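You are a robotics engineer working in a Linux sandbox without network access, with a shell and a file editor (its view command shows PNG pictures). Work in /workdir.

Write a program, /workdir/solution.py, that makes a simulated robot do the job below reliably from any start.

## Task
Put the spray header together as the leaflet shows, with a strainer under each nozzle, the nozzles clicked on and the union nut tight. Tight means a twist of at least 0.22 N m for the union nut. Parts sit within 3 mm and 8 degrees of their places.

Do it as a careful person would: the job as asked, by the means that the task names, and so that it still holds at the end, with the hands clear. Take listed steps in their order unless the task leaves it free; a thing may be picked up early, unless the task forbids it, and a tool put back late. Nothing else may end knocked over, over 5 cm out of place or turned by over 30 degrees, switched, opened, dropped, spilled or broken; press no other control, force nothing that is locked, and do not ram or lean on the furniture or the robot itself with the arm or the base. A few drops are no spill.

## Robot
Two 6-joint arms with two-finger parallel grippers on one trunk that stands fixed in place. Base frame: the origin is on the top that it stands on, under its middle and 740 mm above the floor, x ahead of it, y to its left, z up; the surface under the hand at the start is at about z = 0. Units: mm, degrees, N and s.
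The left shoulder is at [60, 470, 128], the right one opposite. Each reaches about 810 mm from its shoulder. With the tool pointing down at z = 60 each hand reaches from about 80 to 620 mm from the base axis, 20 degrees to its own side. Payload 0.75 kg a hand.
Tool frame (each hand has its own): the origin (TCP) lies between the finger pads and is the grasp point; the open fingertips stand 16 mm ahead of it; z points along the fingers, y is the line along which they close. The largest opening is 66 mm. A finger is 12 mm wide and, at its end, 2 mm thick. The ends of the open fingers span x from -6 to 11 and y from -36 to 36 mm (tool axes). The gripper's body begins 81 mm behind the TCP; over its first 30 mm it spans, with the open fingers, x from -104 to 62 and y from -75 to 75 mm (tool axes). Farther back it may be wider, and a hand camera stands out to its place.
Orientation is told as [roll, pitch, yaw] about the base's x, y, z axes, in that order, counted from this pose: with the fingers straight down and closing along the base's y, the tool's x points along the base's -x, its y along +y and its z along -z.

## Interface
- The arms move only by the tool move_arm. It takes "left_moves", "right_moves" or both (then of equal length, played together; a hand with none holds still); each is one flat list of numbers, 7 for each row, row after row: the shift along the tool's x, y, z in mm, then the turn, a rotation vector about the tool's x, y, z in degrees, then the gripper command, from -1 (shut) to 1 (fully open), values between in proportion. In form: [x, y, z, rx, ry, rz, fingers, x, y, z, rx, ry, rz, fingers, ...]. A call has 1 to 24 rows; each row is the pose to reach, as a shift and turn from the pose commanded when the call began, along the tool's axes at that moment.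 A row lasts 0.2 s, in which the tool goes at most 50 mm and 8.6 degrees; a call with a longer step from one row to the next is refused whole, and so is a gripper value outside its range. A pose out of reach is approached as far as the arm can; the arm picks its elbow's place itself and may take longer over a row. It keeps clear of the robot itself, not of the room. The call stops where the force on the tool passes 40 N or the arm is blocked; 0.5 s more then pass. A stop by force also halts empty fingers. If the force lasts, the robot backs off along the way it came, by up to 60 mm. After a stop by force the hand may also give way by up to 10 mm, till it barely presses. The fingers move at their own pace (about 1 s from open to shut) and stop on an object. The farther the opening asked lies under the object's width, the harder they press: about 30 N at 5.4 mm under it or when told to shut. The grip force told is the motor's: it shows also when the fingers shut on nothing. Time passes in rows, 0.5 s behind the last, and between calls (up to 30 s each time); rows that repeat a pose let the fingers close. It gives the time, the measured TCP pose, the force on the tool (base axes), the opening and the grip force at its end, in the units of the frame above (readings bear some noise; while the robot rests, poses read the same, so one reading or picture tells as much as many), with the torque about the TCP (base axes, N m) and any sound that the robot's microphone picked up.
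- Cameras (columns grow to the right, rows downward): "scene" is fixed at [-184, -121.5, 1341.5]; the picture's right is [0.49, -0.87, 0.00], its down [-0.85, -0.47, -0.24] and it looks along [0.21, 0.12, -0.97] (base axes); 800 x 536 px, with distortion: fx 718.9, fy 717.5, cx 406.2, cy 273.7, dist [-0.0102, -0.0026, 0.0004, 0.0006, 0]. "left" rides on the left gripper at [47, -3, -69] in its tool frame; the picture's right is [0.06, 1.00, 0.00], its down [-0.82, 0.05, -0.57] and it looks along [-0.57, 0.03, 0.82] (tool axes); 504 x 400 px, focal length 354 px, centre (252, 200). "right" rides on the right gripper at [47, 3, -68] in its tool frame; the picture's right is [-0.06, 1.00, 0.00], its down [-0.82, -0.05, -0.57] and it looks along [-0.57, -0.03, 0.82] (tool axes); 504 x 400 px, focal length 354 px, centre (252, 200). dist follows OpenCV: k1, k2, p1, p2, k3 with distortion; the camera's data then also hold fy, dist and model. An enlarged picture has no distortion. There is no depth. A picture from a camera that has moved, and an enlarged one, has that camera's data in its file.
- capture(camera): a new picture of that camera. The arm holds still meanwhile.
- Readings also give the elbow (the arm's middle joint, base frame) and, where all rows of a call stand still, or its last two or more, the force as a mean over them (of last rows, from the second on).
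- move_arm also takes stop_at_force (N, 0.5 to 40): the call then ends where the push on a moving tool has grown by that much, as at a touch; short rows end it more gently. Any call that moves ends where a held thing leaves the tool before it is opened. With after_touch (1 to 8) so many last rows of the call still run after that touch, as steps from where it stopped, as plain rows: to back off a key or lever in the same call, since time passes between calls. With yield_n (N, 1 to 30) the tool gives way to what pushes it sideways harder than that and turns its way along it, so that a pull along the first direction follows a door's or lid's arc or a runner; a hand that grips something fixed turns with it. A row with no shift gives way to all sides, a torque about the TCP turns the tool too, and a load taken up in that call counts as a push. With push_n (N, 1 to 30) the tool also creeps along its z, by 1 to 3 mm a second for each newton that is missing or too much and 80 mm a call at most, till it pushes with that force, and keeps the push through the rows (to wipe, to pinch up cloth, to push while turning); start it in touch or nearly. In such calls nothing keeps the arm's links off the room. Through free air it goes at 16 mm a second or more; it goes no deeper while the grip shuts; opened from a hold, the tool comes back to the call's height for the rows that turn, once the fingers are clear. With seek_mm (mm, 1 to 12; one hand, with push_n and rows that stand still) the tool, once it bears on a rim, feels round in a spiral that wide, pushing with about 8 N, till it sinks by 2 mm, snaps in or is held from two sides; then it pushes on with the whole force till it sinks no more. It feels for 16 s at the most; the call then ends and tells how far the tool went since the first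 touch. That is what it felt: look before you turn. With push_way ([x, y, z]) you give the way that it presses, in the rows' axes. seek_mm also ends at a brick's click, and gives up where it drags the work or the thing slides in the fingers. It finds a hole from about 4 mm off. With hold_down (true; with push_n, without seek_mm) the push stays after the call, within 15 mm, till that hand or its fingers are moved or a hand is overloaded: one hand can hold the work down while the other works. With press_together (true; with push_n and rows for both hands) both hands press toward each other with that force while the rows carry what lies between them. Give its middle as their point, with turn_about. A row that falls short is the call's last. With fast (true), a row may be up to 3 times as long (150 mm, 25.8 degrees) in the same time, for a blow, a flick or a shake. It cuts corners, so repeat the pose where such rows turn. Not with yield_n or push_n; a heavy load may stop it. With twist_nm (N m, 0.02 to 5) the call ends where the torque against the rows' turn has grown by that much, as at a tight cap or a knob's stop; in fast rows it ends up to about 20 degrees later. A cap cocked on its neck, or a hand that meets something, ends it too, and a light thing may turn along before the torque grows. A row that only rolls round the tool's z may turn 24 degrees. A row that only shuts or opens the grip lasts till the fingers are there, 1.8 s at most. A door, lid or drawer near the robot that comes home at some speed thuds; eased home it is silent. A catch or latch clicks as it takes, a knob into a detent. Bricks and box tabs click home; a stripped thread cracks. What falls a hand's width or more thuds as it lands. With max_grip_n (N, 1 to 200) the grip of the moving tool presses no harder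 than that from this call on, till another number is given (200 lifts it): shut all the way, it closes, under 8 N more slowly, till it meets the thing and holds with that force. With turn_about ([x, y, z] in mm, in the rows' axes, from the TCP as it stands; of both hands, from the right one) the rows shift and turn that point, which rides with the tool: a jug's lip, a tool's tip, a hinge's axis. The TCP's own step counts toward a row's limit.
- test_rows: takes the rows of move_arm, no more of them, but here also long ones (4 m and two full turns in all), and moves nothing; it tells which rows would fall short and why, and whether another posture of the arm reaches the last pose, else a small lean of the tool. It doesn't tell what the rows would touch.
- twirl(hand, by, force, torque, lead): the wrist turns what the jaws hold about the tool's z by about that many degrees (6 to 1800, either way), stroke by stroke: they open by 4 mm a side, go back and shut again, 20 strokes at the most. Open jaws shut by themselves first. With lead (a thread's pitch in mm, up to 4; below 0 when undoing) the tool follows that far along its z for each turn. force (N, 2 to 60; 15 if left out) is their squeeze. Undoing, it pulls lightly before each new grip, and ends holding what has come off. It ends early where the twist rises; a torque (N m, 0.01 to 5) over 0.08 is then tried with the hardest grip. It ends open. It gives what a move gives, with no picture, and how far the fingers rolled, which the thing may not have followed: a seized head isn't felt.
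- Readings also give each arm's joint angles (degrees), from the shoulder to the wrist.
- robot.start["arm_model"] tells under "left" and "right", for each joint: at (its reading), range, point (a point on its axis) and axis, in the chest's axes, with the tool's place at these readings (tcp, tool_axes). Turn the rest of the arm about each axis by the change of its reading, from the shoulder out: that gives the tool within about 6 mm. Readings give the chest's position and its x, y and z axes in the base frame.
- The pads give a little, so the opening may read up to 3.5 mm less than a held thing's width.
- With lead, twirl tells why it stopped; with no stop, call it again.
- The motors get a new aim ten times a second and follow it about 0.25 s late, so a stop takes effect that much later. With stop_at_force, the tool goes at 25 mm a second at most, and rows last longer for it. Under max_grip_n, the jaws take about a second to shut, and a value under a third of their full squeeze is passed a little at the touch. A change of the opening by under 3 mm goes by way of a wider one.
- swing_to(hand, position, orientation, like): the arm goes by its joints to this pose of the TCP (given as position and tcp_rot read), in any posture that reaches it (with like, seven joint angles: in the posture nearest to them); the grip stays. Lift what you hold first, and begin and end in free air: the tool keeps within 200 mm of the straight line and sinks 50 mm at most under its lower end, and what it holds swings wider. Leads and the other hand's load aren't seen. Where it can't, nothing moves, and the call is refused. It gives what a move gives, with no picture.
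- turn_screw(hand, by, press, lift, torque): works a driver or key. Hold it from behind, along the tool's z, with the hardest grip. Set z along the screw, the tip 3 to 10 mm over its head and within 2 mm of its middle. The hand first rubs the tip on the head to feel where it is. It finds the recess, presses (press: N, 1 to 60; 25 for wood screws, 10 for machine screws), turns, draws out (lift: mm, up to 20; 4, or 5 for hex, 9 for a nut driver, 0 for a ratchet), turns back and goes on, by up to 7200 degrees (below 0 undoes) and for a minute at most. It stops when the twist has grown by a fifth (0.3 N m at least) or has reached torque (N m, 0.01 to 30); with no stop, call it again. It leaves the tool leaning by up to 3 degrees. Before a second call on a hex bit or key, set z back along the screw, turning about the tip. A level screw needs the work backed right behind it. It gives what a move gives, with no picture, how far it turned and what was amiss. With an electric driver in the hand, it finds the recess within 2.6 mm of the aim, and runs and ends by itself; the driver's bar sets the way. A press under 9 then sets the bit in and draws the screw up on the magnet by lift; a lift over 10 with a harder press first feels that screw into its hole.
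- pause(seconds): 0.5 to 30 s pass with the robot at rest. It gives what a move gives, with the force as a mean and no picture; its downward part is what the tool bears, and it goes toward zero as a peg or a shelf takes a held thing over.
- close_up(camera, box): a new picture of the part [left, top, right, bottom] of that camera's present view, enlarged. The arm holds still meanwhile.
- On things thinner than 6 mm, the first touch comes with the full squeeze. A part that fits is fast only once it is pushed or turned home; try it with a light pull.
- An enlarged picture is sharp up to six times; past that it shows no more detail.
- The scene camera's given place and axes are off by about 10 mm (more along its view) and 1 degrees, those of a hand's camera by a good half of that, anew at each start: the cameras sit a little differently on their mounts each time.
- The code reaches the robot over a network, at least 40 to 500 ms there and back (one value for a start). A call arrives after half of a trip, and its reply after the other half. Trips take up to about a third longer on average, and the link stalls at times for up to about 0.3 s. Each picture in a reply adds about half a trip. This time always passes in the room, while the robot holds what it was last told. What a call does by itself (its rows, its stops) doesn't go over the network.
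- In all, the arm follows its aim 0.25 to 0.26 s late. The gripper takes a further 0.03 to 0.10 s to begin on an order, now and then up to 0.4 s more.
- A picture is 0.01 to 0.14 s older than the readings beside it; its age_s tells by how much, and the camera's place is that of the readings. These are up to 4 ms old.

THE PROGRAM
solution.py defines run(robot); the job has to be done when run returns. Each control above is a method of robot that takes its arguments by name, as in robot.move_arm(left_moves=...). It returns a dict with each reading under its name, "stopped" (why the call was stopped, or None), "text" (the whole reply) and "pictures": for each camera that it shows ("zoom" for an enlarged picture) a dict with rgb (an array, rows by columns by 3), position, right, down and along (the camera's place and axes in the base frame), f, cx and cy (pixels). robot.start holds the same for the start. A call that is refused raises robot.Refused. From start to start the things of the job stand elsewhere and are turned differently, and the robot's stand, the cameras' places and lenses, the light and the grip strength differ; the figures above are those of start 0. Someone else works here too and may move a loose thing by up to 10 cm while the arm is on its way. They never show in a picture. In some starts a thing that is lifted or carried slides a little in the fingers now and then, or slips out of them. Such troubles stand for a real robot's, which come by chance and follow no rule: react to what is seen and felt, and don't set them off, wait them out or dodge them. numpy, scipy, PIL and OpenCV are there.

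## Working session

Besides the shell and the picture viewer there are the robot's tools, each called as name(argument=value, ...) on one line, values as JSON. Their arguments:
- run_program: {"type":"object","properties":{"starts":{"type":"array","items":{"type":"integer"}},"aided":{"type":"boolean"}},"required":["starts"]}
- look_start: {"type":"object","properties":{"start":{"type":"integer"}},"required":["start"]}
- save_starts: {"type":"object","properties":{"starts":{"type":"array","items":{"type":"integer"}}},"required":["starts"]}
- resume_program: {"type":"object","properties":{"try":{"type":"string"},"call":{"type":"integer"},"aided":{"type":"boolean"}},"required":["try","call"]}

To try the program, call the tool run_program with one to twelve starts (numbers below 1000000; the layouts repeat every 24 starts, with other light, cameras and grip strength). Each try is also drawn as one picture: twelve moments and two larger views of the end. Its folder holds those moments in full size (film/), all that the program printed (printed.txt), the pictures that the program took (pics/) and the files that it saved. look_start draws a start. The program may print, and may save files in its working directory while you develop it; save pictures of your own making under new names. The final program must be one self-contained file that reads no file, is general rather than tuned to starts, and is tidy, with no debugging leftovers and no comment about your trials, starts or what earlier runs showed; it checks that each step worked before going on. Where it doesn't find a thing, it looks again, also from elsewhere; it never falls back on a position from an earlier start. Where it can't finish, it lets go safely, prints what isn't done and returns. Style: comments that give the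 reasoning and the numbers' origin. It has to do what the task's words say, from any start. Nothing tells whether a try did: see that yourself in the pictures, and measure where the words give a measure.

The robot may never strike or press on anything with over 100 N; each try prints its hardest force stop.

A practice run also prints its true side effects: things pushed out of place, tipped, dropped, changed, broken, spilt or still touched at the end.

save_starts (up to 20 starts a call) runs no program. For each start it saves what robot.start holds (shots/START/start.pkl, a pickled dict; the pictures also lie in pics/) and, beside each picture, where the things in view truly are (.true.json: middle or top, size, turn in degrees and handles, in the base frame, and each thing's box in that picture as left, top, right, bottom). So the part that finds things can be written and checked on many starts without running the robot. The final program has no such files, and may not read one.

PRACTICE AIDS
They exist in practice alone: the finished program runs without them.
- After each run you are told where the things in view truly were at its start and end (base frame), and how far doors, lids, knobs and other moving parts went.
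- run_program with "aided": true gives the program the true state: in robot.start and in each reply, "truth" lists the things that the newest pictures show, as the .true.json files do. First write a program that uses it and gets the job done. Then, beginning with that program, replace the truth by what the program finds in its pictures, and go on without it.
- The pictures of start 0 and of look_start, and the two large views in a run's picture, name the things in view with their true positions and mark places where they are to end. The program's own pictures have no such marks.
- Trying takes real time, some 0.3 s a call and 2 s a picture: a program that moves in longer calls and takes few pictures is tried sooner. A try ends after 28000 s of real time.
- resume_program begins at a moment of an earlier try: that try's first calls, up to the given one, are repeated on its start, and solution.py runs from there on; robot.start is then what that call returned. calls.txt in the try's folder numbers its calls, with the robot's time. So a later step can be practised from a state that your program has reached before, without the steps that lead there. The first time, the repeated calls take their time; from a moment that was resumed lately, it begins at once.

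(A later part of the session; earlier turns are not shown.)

```bash
cd /workdir; ls; ls src dev; wc -l src/*.py; head -30 runs/026_start0/printed.txt; ls runs/026_start0 runs/026_start0/pics | head -60
```

```text
dev
mk.py
pics
runs
shots
solution.py
src
start0
tmp
tools_montage.py
dev:
a1.py
a2.py
a3.py
a4.py
c1.py
col.py
dbg.py
e1.py
e2.py
e3.py
f1.py
f2.py
f3.py
fing.py
fing2.py
fit1.py
fit2.py
fit3.py
fit4.py
fit5.py
geo.py
j1.py
j2.py
j3.py
j4.py
j5.py
kin.py
l1.py
lib0.py
n1.py
n2.py
n3.py
off.py
p1.py
p2.py
p3.py
p4.py
p5.py
p6.py
p7.py
pic.py
v1.py
x1.py
x2.py
x3.py
x4.py
x5.py

src:
a_base.py
b_view.py
c_cal.py
d_find.py
e_world.py
  248 src/a_base.py
  256 src/b_view.py
  107 src/c_cal.py
   82 src/d_find.py
   77 src/e_world.py
  770 total
[181 307] [207.21 -65.13  36.  ]
[181 307] yaw (np.float64(10.0), np.int64(0))
[183 310] pick strainer [ 62.95 300.51   4.  ] 0.89 [-1.14 -1.03  0.  ]
[191 320] grip 10.3 [ 0.17  0.49 -1.28] [ 0.01  0.15 -1.12  0.2  -0.01  0.01] [-0.2 -0.1  4.7]
[192 322] lifted 10.3
[198 331] side [237.92 -20.68 114.69   0.39   0.95 -29.74] [ 0.22  0.   13.72]
[202 338] held [ 2.7  -0.12 13.72] [ 0.22  0.   13.72] 0.7 0.41
[202 338] target [ 0.19 -2.13  0.  ] 0.88 1.0
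[207 344] over [ 1.21  0.39 37.87]
[208 345] 32 [ 1.19 -0.16 37.69] [ 1.8 -4.7 13.9] None  [('jet strainer', [209.0, -65.0, 48.0], 1, [36.0, 60.0], 80.0)]
[212 348] [('jet strainer', [181.0, 9.0, 6.0], 90, [-2.0, 14.0], 46.0)] [('jet strainer', [181.0, 9.0, 6.0], 90, [-2.0, 14.0], 46.0)] [('spray header', [203.0, 61.0, 20.0], 0, [0.0, 40.0], -108.0)]
[213 352] yaw (np.float64(10.0), np.int64(0))
[215 355] pick red nozzle [ 225.28 -140.2     0.  ] 0.87 [1.25 1.12 0.  ]
[222 364] grip 26.2 [-0.    0.45  0.12] [ 0.14  0.17 -0.5   0.1  -0.2   0.11] [0.9 0.  4.7]
[223 366] lifted 26.3
[225 369] held [ 0.35  0.08 12.12] [ 0.09  0.   12.12] 0.68 0.71
[225 369] target [ 0.27 -0.68  0.  ] 0.85 1.0
[231 376] over [ 0.25 -0.14 49.88]
[232 377] 44 [ 0.37  0.88 44.63] [0.5 1.4 3.4] None  [('red nozzle', [206.0, -65.0, 61.0], 0, [45.0, 78.0], 135.0)]
[233 378] 40 [ 0.22 -0.23 39.59] [0.2 1.2 4.1] None  [('red nozzle', [205.0, -66.0, 57.0], 0, [40.0, 73.0], 135.0)]
[234 379] 37 [ 0.3   0.16 37.19] [0.5 1.7 4. ] None  [('red nozzle', [205.0, -66.0, 54.0], 0, [37.0, 71.0], 135.0)]
[235 381] 34 [ 0.36  0.42 34.84] [0.8 1.5 3.5] None  [('red nozzle', [206.0, -65.0, 52.0], 0, [35.0, 68.0], 135.0)]
[236 382] 31 [ 0.32  0.94 32.2 ] [ 0.8 -1.1  4.8] None  [('red nozzle', [206.0, -65.0, 49.0], 1, [32.0, 66.0], 135.0)]
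[237 383] 28 [ 0.48  0.92 30.19] [1.  2.2 6.3] None  [('red nozzle', [206.0, -65.0, 47.0], 1, [30.0, 64.0], 135.0)]
[238 384] 25 [ 0.16  1.   28.47] [ 1.3  2.1 10.8] None  [('red nozzle', [206.0, -65.0, 45.0], 1, [28.0, 62.0], 135.0)]
[239 385] 22 [ 0.58  0.78 23.43] [-1.  -2.7  7.5] None 
heard: snap [('red nozzle', [206.0, -65.0, 41.0], 0, [24.0, 57.0], 132.0)]
[240 387] 19 [ 0.58  0.88 23.02] [-0.7 -2.6 13.3] None  [('red nozzle', [206.0, -65.0, 41.0], 0, [24.0, 57.0], 131.0)]
[241 388] 16 [ 0.63  0.97 22.94] [-1.9 -3.5 22.6] None  [('red nozzle', [206.0, -65.0, 40.0], 0, [24.0, 57.0], 131.0)]
[242 389] 13 [ 1.11  1.7  21.2 ] [-1.8 -8.2 29.3] None  [('red nozzle', [206.0, -64.0, 40.0], 0, [24.0, 57.0], 129.0)]
runs/026_start0:
calls.txt
film
film.png
log.pkl
pics
printed.txt
solution.py
states.pkl

runs/026_start0/pics:
218_left.json
218_left.png
230_zoom.json
230_zoom.png
233_right.json
233_right.png
234_zoom.json
234_zoom.png
239_left.json
239_left.png
246_left.json
246_left.png
249_left.json
249_left.png
252_right.json
252_right.png
263_right.json
263_right.png
285_right.json
285_right.png
288_right.json
288_right.png
```

```bash
cd /workdir; cat src/a_base.py
```

```text
import cv2
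import numpy as np
from scipy.optimize import least_squares, lsq_linear
from scipy.spatial.transform import Rotation

UP = np.array([0.0, 0.0, 1.0])
DOWN = np.diag([-1.0, 1.0, -1.0])       # the tool's axes at roll = pitch = yaw = 0
JOINTS = [0, 1, 3, 4, 5, 6]             # the third of the seven readings is no real joint
TIP = np.array([3.5, -0.5, 16.0])       # middle between the fingers' ends, in tool axes


def unit(v):
    return v / np.linalg.norm(v, axis=-1, keepdims=True)


def flat(v):
    """The level part of a vector."""
    return np.array([v[0], v[1], 0.0])


def at(p, z):
    return np.array([p[0], p[1], z], float)


def span(a, b):
    """Distance on the table."""
    return float(np.hypot(a[0] - b[0], a[1] - b[1]))


def heading(angle):
    return np.array([np.cos(np.radians(angle)), np.sin(np.radians(angle)), 0.0])


def turn(v):
    """Rotation matrix of a rotation vector in degrees."""
    return cv2.Rodrigues(np.radians(np.asarray(v, float)))[0]


def rotvec(R):
    return Rotation.from_matrix(R).as_rotvec(degrees=True)


def axes(angles):
    """The tool's axes at [roll, pitch, yaw]; roll and pitch ride with the yaw."""
    return Rotation.from_euler("xyz", angles, degrees=True).as_matrix() @ DOWN


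class Arm:
    """One arm. A pose is six numbers: the true place of TIP, then roll, pitch and yaw."""

    def __init__(self, robot, hand):
        start = robot.start
        model = start["arm_model"][hand]
        chest = np.array(start["chest position"])
        self.robot, self.hand = robot, hand
        self.side = 1 if hand == "left" else -1
        self.zero = np.array(model["at"])[JOINTS]
        self.limits = np.array(model["range"])[JOINTS]
        self.pivots = np.array(model["point"])[JOINTS] + chest
        self.spindles = unit(np.array(model["axis"])[JOINTS])
        self.skews = np.array([np.cross(np.eye(3), a) for a in self.spindles])
        self.tcp = np.array(model["tcp"]) + chest
        self.tool = Rotation.from_matrix(np.array(model["tool_axes"]).T).as_matrix()
        self.shoulder = self.pivots[1]
        self.errors = np.zeros(24)      # see ERROR_SPREAD
        self.opening = 66.0
        self.q = self.zero
        self.take(start)
        self.pull = np.zeros(6)
        picture = start["pictures"][hand]
        p, R = self.chain(self.q)[:2]
        self.mount = R.T @ (picture["position"] - p), R.T @ picture_axes(picture)

    # Kinematics

    def chain(self, q):
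        """TCP, tool axes and each joint's line for joint angles q (one set or many)."""
        a = np.radians(q - self.zero)[..., None, None]
        steps = np.eye(3) + np.sin(a) * self.skews + (1 - np.cos(a)) * (self.skews @ self.skews)
        R, t, lines = np.eye(3), np.zeros(3), []
        for i, pivot in enumerate(self.pivots):
            point = R @ pivot + t
            lines.append((point, R @ self.spindles[i]))
            R = R @ steps[..., i, :, :]
            t = point - R @ pivot
        return R @ self.tcp + t, R @ self.tool, lines

    def real(self, q, errors=None):
        """The angles that the links truly stand at when the motors read q."""
        e = self.errors if errors is None else errors
        return q + e[:6] + e[6:12] * np.sin(np.radians(q)) + e[12:18] * np.cos(np.radians(q))

    def frame(self, q, true=True):
        """Place, axes and Jacobian (per degree): of the true TIP, or of the TCP as it is read."""
        p, R, lines = self.chain(self.real(q) if true else q)
        if true:
            p = p + R @ TIP
        points, spindles = np.array(lines).transpose(1, 0, 2)
        return p, R, np.vstack([np.radians(np.cross(spindles, p - points)).T, spindles.T])

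    def solve(self, p, R, q, true=True):
        """Joint readings for a pose, by Newton's method from q; None out of reach."""
        for _ in range(30):
            p1, R1, J = self.frame(q, true)
            step = np.linalg.solve(J, np.r_[p - p1, rotvec(R @ R1.T)])
            q = q + step * min(1, 20 / max(abs(step).max(), 1e-9))
            if abs(step).max() < 0.01:
                return q
        return None

    def camera(self, q, errors=None):
        """True place and axes of the hand's camera."""
        e = self.errors if errors is None else errors
        p, R, _ = self.chain(self.real(q, e))
        return p + R @ (self.mount[0] + e[18:21]), R @ self.mount[1] @ turn(e[21:24])

    def bearing(self, p):
        return np.degrees(np.arctan2(p[1] - self.shoulder[1], p[0] - self.shoulder[0]))

    def stretch(self, pose):
        """Distance from shoulder to wrist in a pose; upper arm and forearm add up to 606 mm."""
        return np.linalg.norm(pose[:3] - axes(pose[3:]) @ (TIP + [0, 0, 200]) - self.shoulder)

    def pose(self):
        """The present pose. The yaw is counted through the wrist's roll, so it does not wrap."""
        p, R, _ = self.frame(self.q)
        angles = Rotation.from_matrix(R @ DOWN).as_euler("xyz", degrees=True)
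        angles[2] += 360 * np.round((self.side * (self.q[5] - self.q[0]) - angles[2]) / 360)
        return np.r_[p, angles]

    def take(self, reply):
        """Keeps a reply's readings. The TCP is read more finely than the joints, so they come from it."""
        read = {key[len(self.hand) + 1:]: value for key, value in reply.items() if key.startswith(self.hand)}
        rough = np.array(read["joint angles"])[JOINTS]
        fine = self.solve(np.array(read["position"]), axes(read["tcp_rot"]), rough, true=False)
        self.q = rough if fine is None else fine
        self.width, self.force = read["gripper_width"], np.array(read["wrist_force"])
        self.reply = reply

    # Motion

    def play(self, q):
        """Degrees by which each joint trails its command while it moves (friction over stiffness).

        The shoulder's share grows with the weight it bears, that is with the reach.
        """
        reach = span(self.chain(q)[0], self.shoulder)
        return np.array([0.13, 0.15 + 0.0013 * reach, 0.1 + 0.0008 * reach, 0.1, 0.35, 0.24])

    def lead(self, track):
        """Commands that take the joints along a track: each is kept ahead by its play."""
        pull, last = self.pull, self.q
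        commands = [last + pull]
        for q in track:
            # A joint that has hardly anywhere to go is not pulled through all its play: it would jump.
            room = 4 * abs(q - last)
            pull = pull + np.clip(np.sign(q - last) * self.play(q) - pull, -room, room)
            last = q
            (p0, R0, _), (p1, R1, _) = self.chain(commands[-1]), self.chain(q + pull)
            if np.linalg.norm(p1 - p0) > 49 or np.linalg.norm(rotvec(R0.T @ R1)) > 8.4:     # a row's limits
                commands.append((commands[-1] + q + pull) / 2)
            commands.append(q + pull)
        return np.array(commands)

    def drive(self, track, opening=None, **options):
        """Follows a list of joint angles, with the jaws told to this opening; says why it stopped, if it did."""
        if opening is not None:
            self.opening = opening
        commands = self.lead(track)
        for i in range(0, len(commands) - 1, 21):       # 21 rows stay under half a turn
            p, R, _ = self.chain(commands[i:i + 22])
            rows = np.c_[(p[1:] - p[0]) @ R[0], rotvec(R[0].T @ R[1:]), np.full(len(p) - 1, self.opening / 33 - 1)]
            before = self.q
            self.take(self.robot.move_arm(**{self.hand + "_moves": rows.ravel().tolist()}, **options))
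            play, pull = self.play(self.q), commands[i + len(p) - 1] - self.q
            # A joint that has followed its pull stands near the edge of its play. Each stop scatters by half a
            # millimetre, so the sum is only drawn part of the way toward that.
            followed = (self.q - before) * np.sign(pull) > 0.1
            self.pull = np.clip(pull + 0.4 * followed * (np.sign(pull) * play - pull), -1.3 * play, 1.3 * play)
            if self.reply["stopped"]:
                return self.reply["stopped"]
        return None

    def track(self, poses, speed=36.0):
        """Joint angles along straight lines through the poses, `speed` mm a row, easing into the last."""
        here, q, track = self.pose(), self.q, []
        for k, pose in enumerate(poses):
            way = np.asarray(pose, float) - here
            count = max(1, int(np.ceil(max(np.linalg.norm(way[:3]) / speed, np.linalg.norm(way[3:]) / 7))))
            shares = list(np.arange(1, count + 1) / count)
            if k == len(poses) - 1 and np.linalg.norm(way[:3]) > 14 * count:
                shares[-1:] = [1 - 0.3 / count, 1, 1]
            for share in shares:
                step = here + share * way
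                q = self.solve(step[:3], axes(step[3:]), q)
                if q is None or (q < self.limits[:, 0]).any() or (q > self.limits[:, 1]).any():
                    raise Trouble(f"the {self.hand} hand cannot reach {np.round(step)}")
                track.append(q)
            here = here + way
        return track

    def move(self, *poses, speed=36.0, **options):
        return self.drive(self.track(poses, speed), **options)

    def sink(self, pose, **options):
        """One short step down to a pose, in which shoulder, elbow and wrist do not turn back.

        A joint that turns back has to cross its play, which costs a millimetre or two. So a joint that
        is ahead waits, and the others make up for it; the height and the tilt matter least.
        """
        p, R, J = self.frame(self.q)
        way = np.sign(np.linalg.solve(J, -np.r_[UP, 0, 0, 0])) * [0, 1, 1, 0, 1, 0]
        weights = np.array([1, 1, 0.3, 0.5, 0.5, 0.3])
        miss = np.r_[pose[:3] - p, rotvec(axes(pose[3:]) @ R.T)]
        step = lsq_linear(J * weights[:, None], miss * weights, (np.where(way > 0, 0, -99), np.where(way < 0, 0, 99))).x
        return self.drive([self.q + step * share for share in (0.33, 0.66, 1)], **options)

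    def descend(self, pose, **options):
        """Comes down to a pose in ever shorter steps, each of which mends what the last one missed."""
        for _ in range(14):
            height = self.pose()[2] - pose[2]
            if height < 1.2:
                break
            left = height - max(3.0, 0.4 * height)
            stage = pose + np.r_[0, 0, left if left > 1.5 else 0, 0, 0, 0]
            if (self.move if height > 28 else self.sink)(stage, **options):
                break

    def jaws(self, opening, **options):
        self.drive([self.q], opening, **options)

    def look(self, box=None):
        """A picture from the hand's camera, or an enlarged part of it."""
        if box is None:
            picture = self.robot.capture(camera=self.hand)["pictures"][self.hand]
        else:
            picture = self.robot.close_up(camera=self.hand, box=box)["pictures"]["zoom"]
        view = View(self, picture)
        self.pull, self.q = self.pull + self.q - view.q, view.q      # the joints creep on after a move
        return view


class Trouble(Exception):
    """A step cannot be done."""


def picture_axes(picture):
    return Rotation.from_matrix(np.c_[picture["right"], picture["down"], picture["along"]]).as_matrix()
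```

```bash
cd /workdir; cat src/b_view.py
```

```text
# Seeing

def sample(image, uv):
    """The image's values at the pixels uv (any shape); zero outside."""
    points = np.asarray(uv, np.float32).reshape(-1, 2)
    padded = np.zeros((len(points) // 512 * 512 + 512, 2), np.float32)
    padded[:len(points)] = points
    values = cv2.remap(image, padded.reshape(-1, 512, 2), None, cv2.INTER_LINEAR)
    return values.reshape(len(padded), -1)[:len(points)].reshape(np.shape(uv)[:-1] + image.shape[2:])


def edge_field(rgb):
    """Per pixel: edge strength times the cosine and sine of twice the edge's angle, and the strength.

    Doubling the angle makes it all one whether a rim shows light on dark or dark on light.
    """
    g = cv2.GaussianBlur(np.log(rgb.astype(np.float32) + 20), (0, 0), 0.7)
    gx, gy = cv2.Scharr(g, cv2.CV_32F, 1, 0) / 32, cv2.Scharr(g, cv2.CV_32F, 0, 1) / 32
    return np.dstack([(gx * gx - gy * gy).mean(2), (2 * gx * gy).mean(2), (gx * gx + gy * gy).mean(2)])


GRAIN = 0.012 ** 2      # edge strength that the cameras' grain alone reaches


def grid(half, step, first=(1, 0, 0), second=(0, 1, 0)):
    """Shifts on a square grid in the plane of two directions."""
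    a = np.arange(-round(half / step), round(half / step) + 1) * step
    return (a[:, None, None] * np.array(first, float) + a[None, :, None] * np.array(second, float)).reshape(-1, 3)


def finger_outline(width, side, length=1.0):
    """A finger's silhouette from the hand's camera, in tool axes: outer edge, end, inner edge."""
    corners = np.array([[5 + 2.3 * length, 1.5 + 8.7 * length, -15 * length], [5, 1.5, 0], [5, 0, 0], [-5, 0, 0],
                        [-5 - 5.2 * length, 1.45 * length, -15 * length]])
    return TIP + (corners + [0, width / 2, 0]) * [1, side, 1]


class View:
    """A picture from a hand's camera, placed by the arm's calibration."""

    def __init__(self, arm, picture):
        self.arm, self.width = arm, arm.width
        self.rgb, self.f = picture["rgb"], picture["f"]
        self.mid = np.array([picture["cx"], picture["cy"]]) - 0.5
        R = picture_axes(picture) @ arm.mount[1].T
        self.q = arm.solve(picture["position"] - R @ arm.mount[0], R, arm.q, true=False)
        self.edges = edge_field(self.rgb)
        self.update()

    def update(self):
        """Takes over the arm's latest calibration, and masks out the fingers."""
        self.eye, self.R = self.arm.camera(self.q)
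        self.tip, self.tool, _ = self.arm.frame(self.q)
        self.free = np.ones(self.rgb.shape[:2], np.float32)
        for side in (-1, 1):
            corners = self.pixels(self.from_tool(finger_outline(self.width - 1.5, side, 3.5) + [0.7, 0, 0.7]))
            below = [[corners[-1, 0], 9999], [side * 9999, 9999], [side * 9999, corners[0, 1]]]
            cv2.fillPoly(self.free, [np.round(np.vstack([corners, below])).astype(np.int32)], 0)

    def from_tool(self, points):
        return self.tip + (points - TIP) @ self.tool.T

    def pixels(self, points):
        v = (points - self.eye) @ self.R
        return self.mid + self.f * v[..., :2] / np.maximum(v[..., 2:], 1e-3)

    def ground(self, uv, z):
        """Where the rays of the pixels uv meet the height z."""
        uv = np.asarray(uv, float)
        rays = np.concatenate([(uv - self.mid) / self.f, np.ones(uv.shape[:-1] + (1,))], -1) @ self.R.T
        return self.eye + rays * (z - self.eye[2]) / np.minimum(rays[..., 2:], -1e-3)

    def shows(self, points):
        return sample(self.free, self.pixels(points)) > 0.99

    def match(self, outline, shifts, sharp=False):
        """How well the picture's edges run along an outline (points, tangents) at each shift: -1 to 1.

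        With sharp, strong edges count more, which makes the peak narrow.
        """
        points, tangents = outline
        tx, ty = unit(self.pixels(points + 0.1 * tangents) - self.pixels(points)).T.astype(np.float32)
        e = sample(self.edges, self.pixels(points + shifts[:, None]))
        along = (e[..., 0] * (ty * ty - tx * tx) - e[..., 1] * 2 * tx * ty) / (e[..., 2] + GRAIN)
        return (along * e[..., 2] ** 0.25 if sharp else along).mean(1)

    def visible(self, outline):
        keep = self.shows(outline[0])
        return outline[0][keep], outline[1][keep]

    def locate(self, shape, foot, half, axis=UP, plane=((1, 0, 0), (0, 1, 0))):
        """Best place of a shape within `half` mm of foot: its foot, the match and the share in view."""
        coarse = max(0.3, 1.1 * np.linalg.norm(foot - self.eye) / self.f)      # about a pixel
        for size, step in ((half, coarse), (coarse * 1.5, coarse / 3), (coarse / 2, coarse / 10)):
            whole = shape.outline(foot, axis, self.eye)
            seen = self.visible(whole)
            if len(seen[0]) < 12:
                return foot, 0.0, 0.0
            shifts = grid(size, step, *plane)
            shift = shifts[self.match(seen, shifts, sharp=size != half).argmax()]
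            foot = foot + shift
        return foot, float(self.match(seen, shift[None])[0]), len(seen[0]) / len(whole[0])


class Shape:
    """A turned part: outer and inner radius over the height, as lists of (radius, height)."""

    def __init__(self, outer, inner=((0, 0),), rims=None):
        self.outer, self.inner = np.array(outer, float), np.array(inner, float)
        self.radius, self.height = self.outer.max(0)
        self.rims = np.array(rims if rims else [rim for rim in (*outer, *inner) if rim[0]], float)

    def solid(self, points):
        r, z = np.hypot(points[..., 0], points[..., 1]), points[..., 2]
        outer, inner = (np.interp(z, *profile.T[::-1]) for profile in (self.outer, self.inner))
        return (z > self.outer[0, 1] + 0.2) & (z < self.height - 0.2) & (r < outer - 0.2) & (r > inner + 0.2 * np.sign(inner))

    def outline(self, foot, axis, eye):
        """Points and tangents of the rims and sides that are seen from the eye, about 1.3 mm apart."""
        rise = (eye - foot) @ axis
        toward = unit(eye - foot - rise * axis + 1e-6)
        frame = np.array([toward, np.cross(axis, toward), axis])
        eye = frame @ (eye - foot)
        points, tangents = [], []
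        for r, z in self.rims:
            a = np.linspace(0, 2 * np.pi, int(8 + 4 * r), endpoint=False)
            points.append(np.c_[r * np.cos(a), r * np.sin(a), np.full(len(a), z)])
            tangents.append(np.c_[-np.sin(a), np.cos(a), 0 * a])
        for (r0, z0), (r1, z1) in zip(self.outer, self.outer[1:]):
            cosine = (r0 + (r1 - r0) * (eye[2] - z0) / max(z1 - z0, 1e-6)) / eye[0]
            if z1 - z0 > 2.5 and z0 >= 0 and abs(cosine) < 0.9:
                share = np.arange(0.7, z1 - z0, 1.5)[:, None] / (z1 - z0)
                for sine in np.sqrt(1 - cosine ** 2) * np.array([-1, 1]):
                    low, high = (np.array([r * cosine, r * sine, z]) for r, z in ((r0, z0), (r1, z1)))
                    points.append(low + share * (high - low))
                    tangents.append(unit(high - low) + 0 * share)
        points, tangents = np.vstack(points), np.vstack(tangents)
        steps = np.array([0.7, 1.4, 2.2, 3.2, 4.5, 6, 8, 11, 14, 18, 23, 29, 36])[:, None, None]
        seen = ~self.solid(points + steps * unit(eye - points)).any(0)
        return foot + points[seen] @ frame, tangents[seen] @ frame


# The header's sizes, measured in enlarged pictures. Mouths are counted from their top face.
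PORT = Shape([(10, -12), (10, 0)], [(6.5, -1), (7.5, 0)], rims=[(6.5, -1), (7.5, 0), (9.7, 0)])
INLET = Shape([(16, -12), (16, 0)], [(8.5, -1), (9.5, 0)], rims=[(8.5, -1), (9.5, 0), (15.7, 0)])
MOUTHS = np.array([[a, b, 36] for a in (-118, -62, 62, 118) for b in (-42, 42)] + [[0, 0, 40]], float)


def mouths(header):
    """The eight ports and the inlet of a header that lies at (x, y, yaw)."""
    return MOUTHS @ turn([0, 0, header[2]]).T + at(header, 0)


def ring_peaks(view):
    """Places at the ports' height that look like a port from above, and how much so."""
    scale, corner = 1.5, np.array([0, -380])
    xy = np.stack(np.meshgrid(np.arange(630), np.arange(1140)), -1) / scale + corner
    uv = view.pixels(np.dstack([xy, np.full(xy.shape[:2], 36.0)])).astype(np.float32)
    e = edge_field(cv2.remap(view.rgb, uv, None, cv2.INTER_CUBIC, borderMode=cv2.BORDER_REPLICATE))
    x, y = np.meshgrid(*[np.arange(-18, 19) / scale] * 2)
    ring = sum(np.exp(-(np.hypot(x, y) - r) ** 2) for r in (6.8, 9.7))
    score = sum(cv2.filter2D(e[..., i] / (e[..., 2] + GRAIN / 2), -1, ring / ring.sum() * wave(2 * np.arctan2(y, x)))
                for i, wave in enumerate((np.cos, np.sin)))
    peaks = (score == cv2.dilate(score, np.ones((25, 25)))) & (score > 0.35)
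    order = np.argsort(-score[peaks])[:30]
    return xy[peaks][order], score[peaks][order]


def spot_header(view, guess=None):
    """The header's (x, y, yaw) in a view, and which port shows at which pixel; None if it is not there.

    The arm may still be off by degrees, so the pattern of ports may come out 8 % too large or small.
    """
    found, scores = ring_peaks(view)
    found, ports = found @ [1, 1j], MOUTHS[:8, :2] @ [1, 1j]
    a, b = np.triu_indices(len(found), 1)
    i, j = np.nonzero(~np.eye(8, dtype=bool))
    twists = (found[a] - found[b])[:, None] / (ports[i] - ports[j])
    middles = found[a][:, None] - twists * ports[i]
    fits = abs(abs(twists) - 1) < 0.08
    if guess is not None:
        fits &= (abs(middles - complex(*guess[:2])) < 55) & (abs(np.angle(twists / np.exp(1j * np.radians(guess[2])))) < 0.25)
    if not fits.any():
        return None
    twists, middles = twists[fits], middles[fits]
    gaps = abs((middles[:, None] + twists[:, None] * ports)[..., None] - found)
    best = (np.maximum(1 - (gaps.min(2) / 8) ** 2, 0) * scores[gaps.argmin(2)]).sum(1).argmax()
    hits = {k: found[gaps[best, k].argmin()] for k in range(8) if gaps[best, k].min() < 7}
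    if len(hits) < (6 if guess is None else 5):
        return None
    header = np.array([middles[best].real, middles[best].imag, np.degrees(np.angle(twists[best]))])
    return header, {k: view.pixels(np.array([p.real, p.imag, 36])) for k, p in hits.items()}


def spot_fingers(views):
    """The pixels of both fingers' ends. In the median of many views only the fingers stay sharp."""
    view = views[0]
    grey = cv2.GaussianBlur(np.log(np.median([v.rgb for v in views], 0).mean(2).astype(np.float32) + 20), (0, 0), 0.7)
    ends = []
    for side in (-1, 1):
        corners = view.pixels(view.from_tool(finger_outline(view.width, side, 0.8)))
        share = np.linspace(0.1, 0.9, 12)[:, None]
        points = np.vstack([corners[k] + share * (corners[k + 1] - corners[k]) for k in (0, 2, 3)])
        outward = np.repeat(unit(np.diff(corners, axis=0))[[0, 2, 3], ::-1] * [-side, side], 12, 0)
        shift = np.zeros(2)
        for half, step, gap in ((60, 1.5, 2.5), (2, 0.1, 0.8)):
            shifts = shift + grid(half, step)[:, :2]
            uv = points + shifts[:, None]
            contrast = np.tanh(sample(grey, uv + gap * outward) - sample(grey, uv - gap * outward))
            shift = shifts[contrast.mean(1).argmax()]
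        ends.append(corners[2:4].mean(0) + shift)
    return np.array(ends)


# How far each unknown of an arm may be off: the joints' zeros, a share that changes with the
# angle (sine, cosine), and the camera's place and turn on its mount. Degrees and mm.
ERROR_SPREAD = np.repeat([3.0, 0.5, 0.5, 5.0, 0.7], [6, 6, 6, 3, 3])


def fit_arms(arms, header, sightings, fingers):
    """Fits both arms' errors and the header's place to sightings (view, {mouth: pixel}) and finger ends."""
    tables = []
    for arm in arms:
        rows = [(view, k, uv) for view, seen in sightings if view.arm is arm for k, uv in seen.items()]
        tables.append((np.array([v.q for v, _, _ in rows]), [k for _, k, _ in rows],
                       np.array([(uv - v.mid) / v.f for v, _, uv in rows])))

    def misses(x):
        """Distances in mm between the rays and the things they should meet."""
        out = []
        for arm, errors, (q, which, rays) in zip(arms, x[3:].reshape(2, -1) * ERROR_SPREAD, tables):
            if which:
                eye, R = arm.camera(q, errors)
                v = np.einsum("ni,nij->nj", mouths(x[:3])[which] - eye, R)
                out.append(v[:, :2] - rays * v[:, 2:])
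            if arm in fingers:
                view, ends = fingers[arm]
                v = TIP + np.outer([-1, 1], [0, view.width / 2, 0]) - arm.mount[0] - errors[18:21]
                v = v @ arm.mount[1] @ turn(errors[21:24])
                out.append(5 * (v[:, :2] - (ends - view.mid) / view.f * v[:, 2:]))     # weighs as many views
        return np.concatenate(out).ravel()

    def costs(x, scale):
        m = misses(x) / scale
        return np.r_[np.sign(m) * np.sqrt(np.log1p(m * m)) * scale / 0.3, x[3:]]

    x = np.r_[header, *(arm.errors / ERROR_SPREAD for arm in arms)]
    for scale in (20, 3, 0.6):       # outliers count less and less
        x = least_squares(costs, x, args=(scale,), max_nfev=8).x
    for arm, errors in zip(arms, x[3:].reshape(2, -1) * ERROR_SPREAD):
        arm.errors = errors
    for view, _ in sightings:
        view.update()
    return x[:3], misses(x)
```

```bash
cd /workdir; cat src/c_cal.py src/d_find.py
```

```text
# Calibration

def aim(arm, point, distance, angles):
    """The pose from which the camera sees a point at this distance, just above the fingers in the picture."""
    middle = arm.bearing(point)
    angles = np.r_[angles[:2], np.clip(angles[2], middle - 155, middle + 155)]      # the wrist rolls 175 either way
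    ahead = np.array([47, 0, -69]) + distance * np.array([-0.33, 0, 0.94]) - TIP      # 19 degrees off the tool's z
    pose = np.r_[point - axes(angles) @ ahead, angles]
    while arm.stretch(pose) > 575:
        pose[:3] += 5 * unit(flat(arm.shoulder - pose[:3]))
    return pose


def rest(arm):
    return np.array([250, 330 * arm.side, 220, 0, 0, 0], float)


def withdraw(arm):
    """Parks the arm high up on its own side."""
    pose = arm.pose()
    if span(pose, rest(arm)) > 15 or pose[2] < 200:
        arm.move(aim_up(arm, pose), rest(arm))


def aim_up(arm, pose):
    return np.r_[pose[:2], max(pose[2], 130), pose[3:]]


def find_header(arms):
    for x, y, yaw in ((210, 40, 0), (210, -80, 0), (230, 130, -30), (230, -130, 30), (290, 40, 0), (150, -40, 60)):
        arm, other = arms if y > 0 else arms[::-1]
        withdraw(other)
        arm.move(aim(arm, np.array([x, y, 36]), 320, [0, 8, yaw]))
        spotted = spot_header(arm.look())
        if spotted:
            return spotted[0]
    raise Trouble("the header was not found")


def measure_mouths(view, header, half):
    """The pixels of the mouths that show well, within `half` mm of where they are expected."""
    near = {k: mouth for k, mouth in enumerate(mouths(header))
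            if view.shows(mouth) and span(mouth, view.eye) < 1.1 * (view.eye[2] - mouth[2])}
    shapes, shift, seen = [PORT] * 8 + [INLET], np.zeros(3), {}
    if near and half > 5:       # far off: first one shift for them all
        outlines = [view.visible(shapes[k].outline(mouth, UP, view.eye)) for k, mouth in near.items()]
        shifts = grid(half, 1.0)
        shift, half = shifts[view.match([np.vstack(part)[::2] for part in zip(*outlines)], shifts).argmax()], 5
    for k, mouth in near.items():
        place, match, share = view.locate(shapes[k], mouth + shift, half)
        if match > 0.45 and share > 0.9:
            seen[k] = view.pixels(place)
    return seen


# Views of the header for the left arm: distance, roll, pitch, yaw, shift along y. The right arm's are
# their mirror images. Each wrist joint swings widely, so that its error can be told from the others.
ROUND = [(310, 0, 8, 0, 0), (300, -12, 12, 30, 0), (240, 10, -5, 70, 0), (160, 0, 0, 100, 30), (170, -8, 8, 20, 60),
         (240, 14, -5, -10, 0), (160, 0, 0, -30, -30), (290, 0, 14, -70, 20), (160, 8, 0, -100, 80),
         (240, -12, -8, -140, 30), (170, 0, 0, -170, 60)]


def gauge(arms, header):
    """One round of each arm over the header; its place, or None where the views do not agree."""
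    sightings, fingers = [], {}
    for arm, other in (arms, arms[::-1]):
        withdraw(other)
        views = []
        for distance, roll, pitch, yaw, shift in ROUND:
            point = np.array([header[0], header[1] + shift * arm.side, 36])
            arm.move(aim(arm, point, distance, [roll * arm.side, pitch, yaw * arm.side]))
            view = arm.look()
            views.append(view)
            spotted = spot_header(view, header)
            sightings.append((view, spotted[1] if spotted else measure_mouths(view, header, 24)))
            if sightings[-1][1]:
                header, _ = fit_arms(arms, header, sightings, fingers)
            elif len(views) > 2 and not any(seen for _, seen in sightings[-3:]):
                return None
        fingers[arm] = views[0], spot_fingers(views)
    for half in (10, 3, 1.5):
        header, _ = fit_arms(arms, header, sightings, fingers)
        sightings = [(view, measure_mouths(view, header, half)) for view, _ in sightings]
    header, misses = fit_arms(arms, header, sightings, fingers)
    note("gauge", header, np.percentile(abs(misses), [50, 90, 99]), [len(s) for v, s in sightings])
    blank = sum(not seen for _, seen in sightings)
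    return header if blank <= 3 and np.percentile(abs(misses), 90) < 1 else None


def calibrate(arms):
    """Finds how far the arms and their cameras truly stand from their readings, with the header as gauge.

    If the views disagree, the header has been moved meanwhile, and it all starts anew.
    """
    for _ in range(4):
        for arm in arms:
            arm.errors = np.zeros(24)
        header = gauge(arms, find_header(arms))
        if header is not None:
            return header
    raise Trouble("the cameras could not be calibrated on the header")


# Views of the table for the left arm (x, y, pitch, yaw), mirrored for the right.
SURVEY = [(280, 330, 10, 0), (80, 290, 10, 0), (140, 130, 10, -90), (280, 110, 10, 0)]


# The parts

class Kind:
    """A sort of part: its shape, its colour, and a ring (radius, height) on its top that shows this colour."""

    def __init__(self, name, colour, shape, probe, rims, grip, count=1, rest=0.0):
        self.name, self.colour, self.shape, self.probe, self.rims = name, colour, shape, probe, rims
        self.grip, self.count, self.rest = grip, count, rest
        self.width = 2 * np.interp(grip + 1, *shape.outer.T[::-1])


NOZZLE = Shape([(14, 0), (14, 26), (13, 28.5), (6, 31), (5, 33)], [(2.5, 33)])
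RESTRICTOR = Kind("flow restrictor", "green", Shape([(8, 0), (8, 28)], [(3, 28)]), (5.5, 28), (8, 3), 18)
WASHER = Kind("washer", "dark", Shape([(15, 0), (15, 8)], [(9, 0), (9, 8)]), (12, 8), (15, 9), 2)
TAIL = Kind("hose tail", "brass", Shape([(15, 0), (15, 3), (11.4, 3), (11.4, 37), (9.7, 43)], [(7, 43)]), (8.4, 43), (9.7, 7), 22)
NUT = Kind("union nut", "grey", Shape([(21.6, 0), (21.6, 19), (20, 22)], [(12.1, 22)]), (16, 22), (20.5, 12), 6)
STRAINER = Kind("strainer", "white", Shape([(6, 9.5), (6, 24)]), (3, 24), (6,), 15, 8, 4.0)
BLUE = Kind("blue nozzle", "blue", NOZZLE, (9, 28), (13.5,), 12, 4)
RED = Kind("red nozzle", "red", NOZZLE, (9, 28), (13.5,), 12, 4)
KINDS = [RESTRICTOR, WASHER, TAIL, NUT, STRAINER, BLUE, RED]


def tint(view, colour):
    """Mask of the pixels of a colour. The limits lie about halfway between the parts' colours and grey."""
    g = np.log(view.rgb.astype(np.float32) + 10)
    red, blue, light = g[..., 0] - g[..., 1], g[..., 2] - g[..., 1], g.mean(2)
    light = light - np.percentile(light[view.free > 0][::20], 60)
    grey = (abs(red) < 0.2) & (abs(blue) < 0.25)
    mask = {"red": (red > 0.5) & (blue > -0.4), "blue": (blue > 0.3) & (red < -0.2), "green": (red < -0.3) & (blue < -0.2),
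            "brass": (red > 0.08) & (red < 0.45) & (blue < -0.28), "dark": grey & (light < -0.45), "white": grey & (light > -0.15),
            "grey": grey & (light < -0.1)}
    return mask[colour] * view.free


def ring(r, z=0.0, count=24):
    return np.array([r * heading(a) + z * UP for a in np.arange(count) * 360 / count])


def candidates(view, z, radii, mask=None, probe=0):
    """Places at height z where a view shows circles of these radii, and how clearly.

    With a mask, the share of it on a circle of radius `probe` counts too.
    """
    scale, reach = 1.5, 1.1 * (view.eye[2] - z)
    corners = view.ground([[0, 0], [0, 399], [503, 0], [503, 399]], z)[:, :2]
    low, high = (np.clip(c, view.eye[:2] - reach, view.eye[:2] + reach) for c in (corners.min(0), corners.max(0)))
    xy = np.stack(np.meshgrid(*(np.arange(a, b + 1, 1 / scale) for a, b in zip(low, high))), -1)
    uv = view.pixels(np.dstack([xy, np.full(xy.shape[:2], float(z))])).astype(np.float32)
    e = edge_field(cv2.remap(view.rgb, uv, None, cv2.INTER_CUBIC, borderMode=cv2.BORDER_REPLICATE))
    size = int(scale * (max(radii) + 2))
    x, y = np.meshgrid(*[np.arange(-size, size + 1) / scale] * 2)

    def circles(radii):
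        weights = sum(np.exp(-(np.hypot(x, y) - r) ** 2) for r in radii)
        return weights / weights.sum()

    score = sum(cv2.filter2D(e[..., i] / (e[..., 2] + GRAIN / 2), -1, circles(radii) * wave(2 * np.arctan2(y, x)))
                for i, wave in enumerate((np.cos, np.sin)))
    if mask is not None:
        score *= cv2.filter2D(cv2.remap(mask, uv, None, cv2.INTER_LINEAR), -1, circles([probe]))
    peaks = (score == cv2.dilate(score, np.ones((17, 17)))) & (score > 0.2)
    order = np.argsort(-score[peaks])[:30]
    return xy[peaks][order], score[peaks][order]


def examine(view, kind, foot, half):
    """The best place for a part of this kind near foot, and how sure it is that one stands there (0 to 1)."""
    foot, match, share = view.locate(kind.shape, foot, half)
    probe = foot + ring(*kind.probe)
    probe = probe[view.shows(probe)]
    if share < 0.6 or len(probe) < 12:
        return foot, 0.0
    return foot, match * min(1.0, sample(tint(view, kind.colour), view.pixels(probe)).mean() / 0.75)


def standing(view, kind, z=0.0):
    """All parts of a kind that stand at height z in a view: (foot, sureness)."""
    places, _ = candidates(view, z + kind.probe[1], kind.rims, tint(view, kind.colour), kind.probe[0])
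    found = [examine(view, kind, at(p, z), 3) for p in places]
    return [(foot, sure) for foot, sure in found if sure > 0.4]
```

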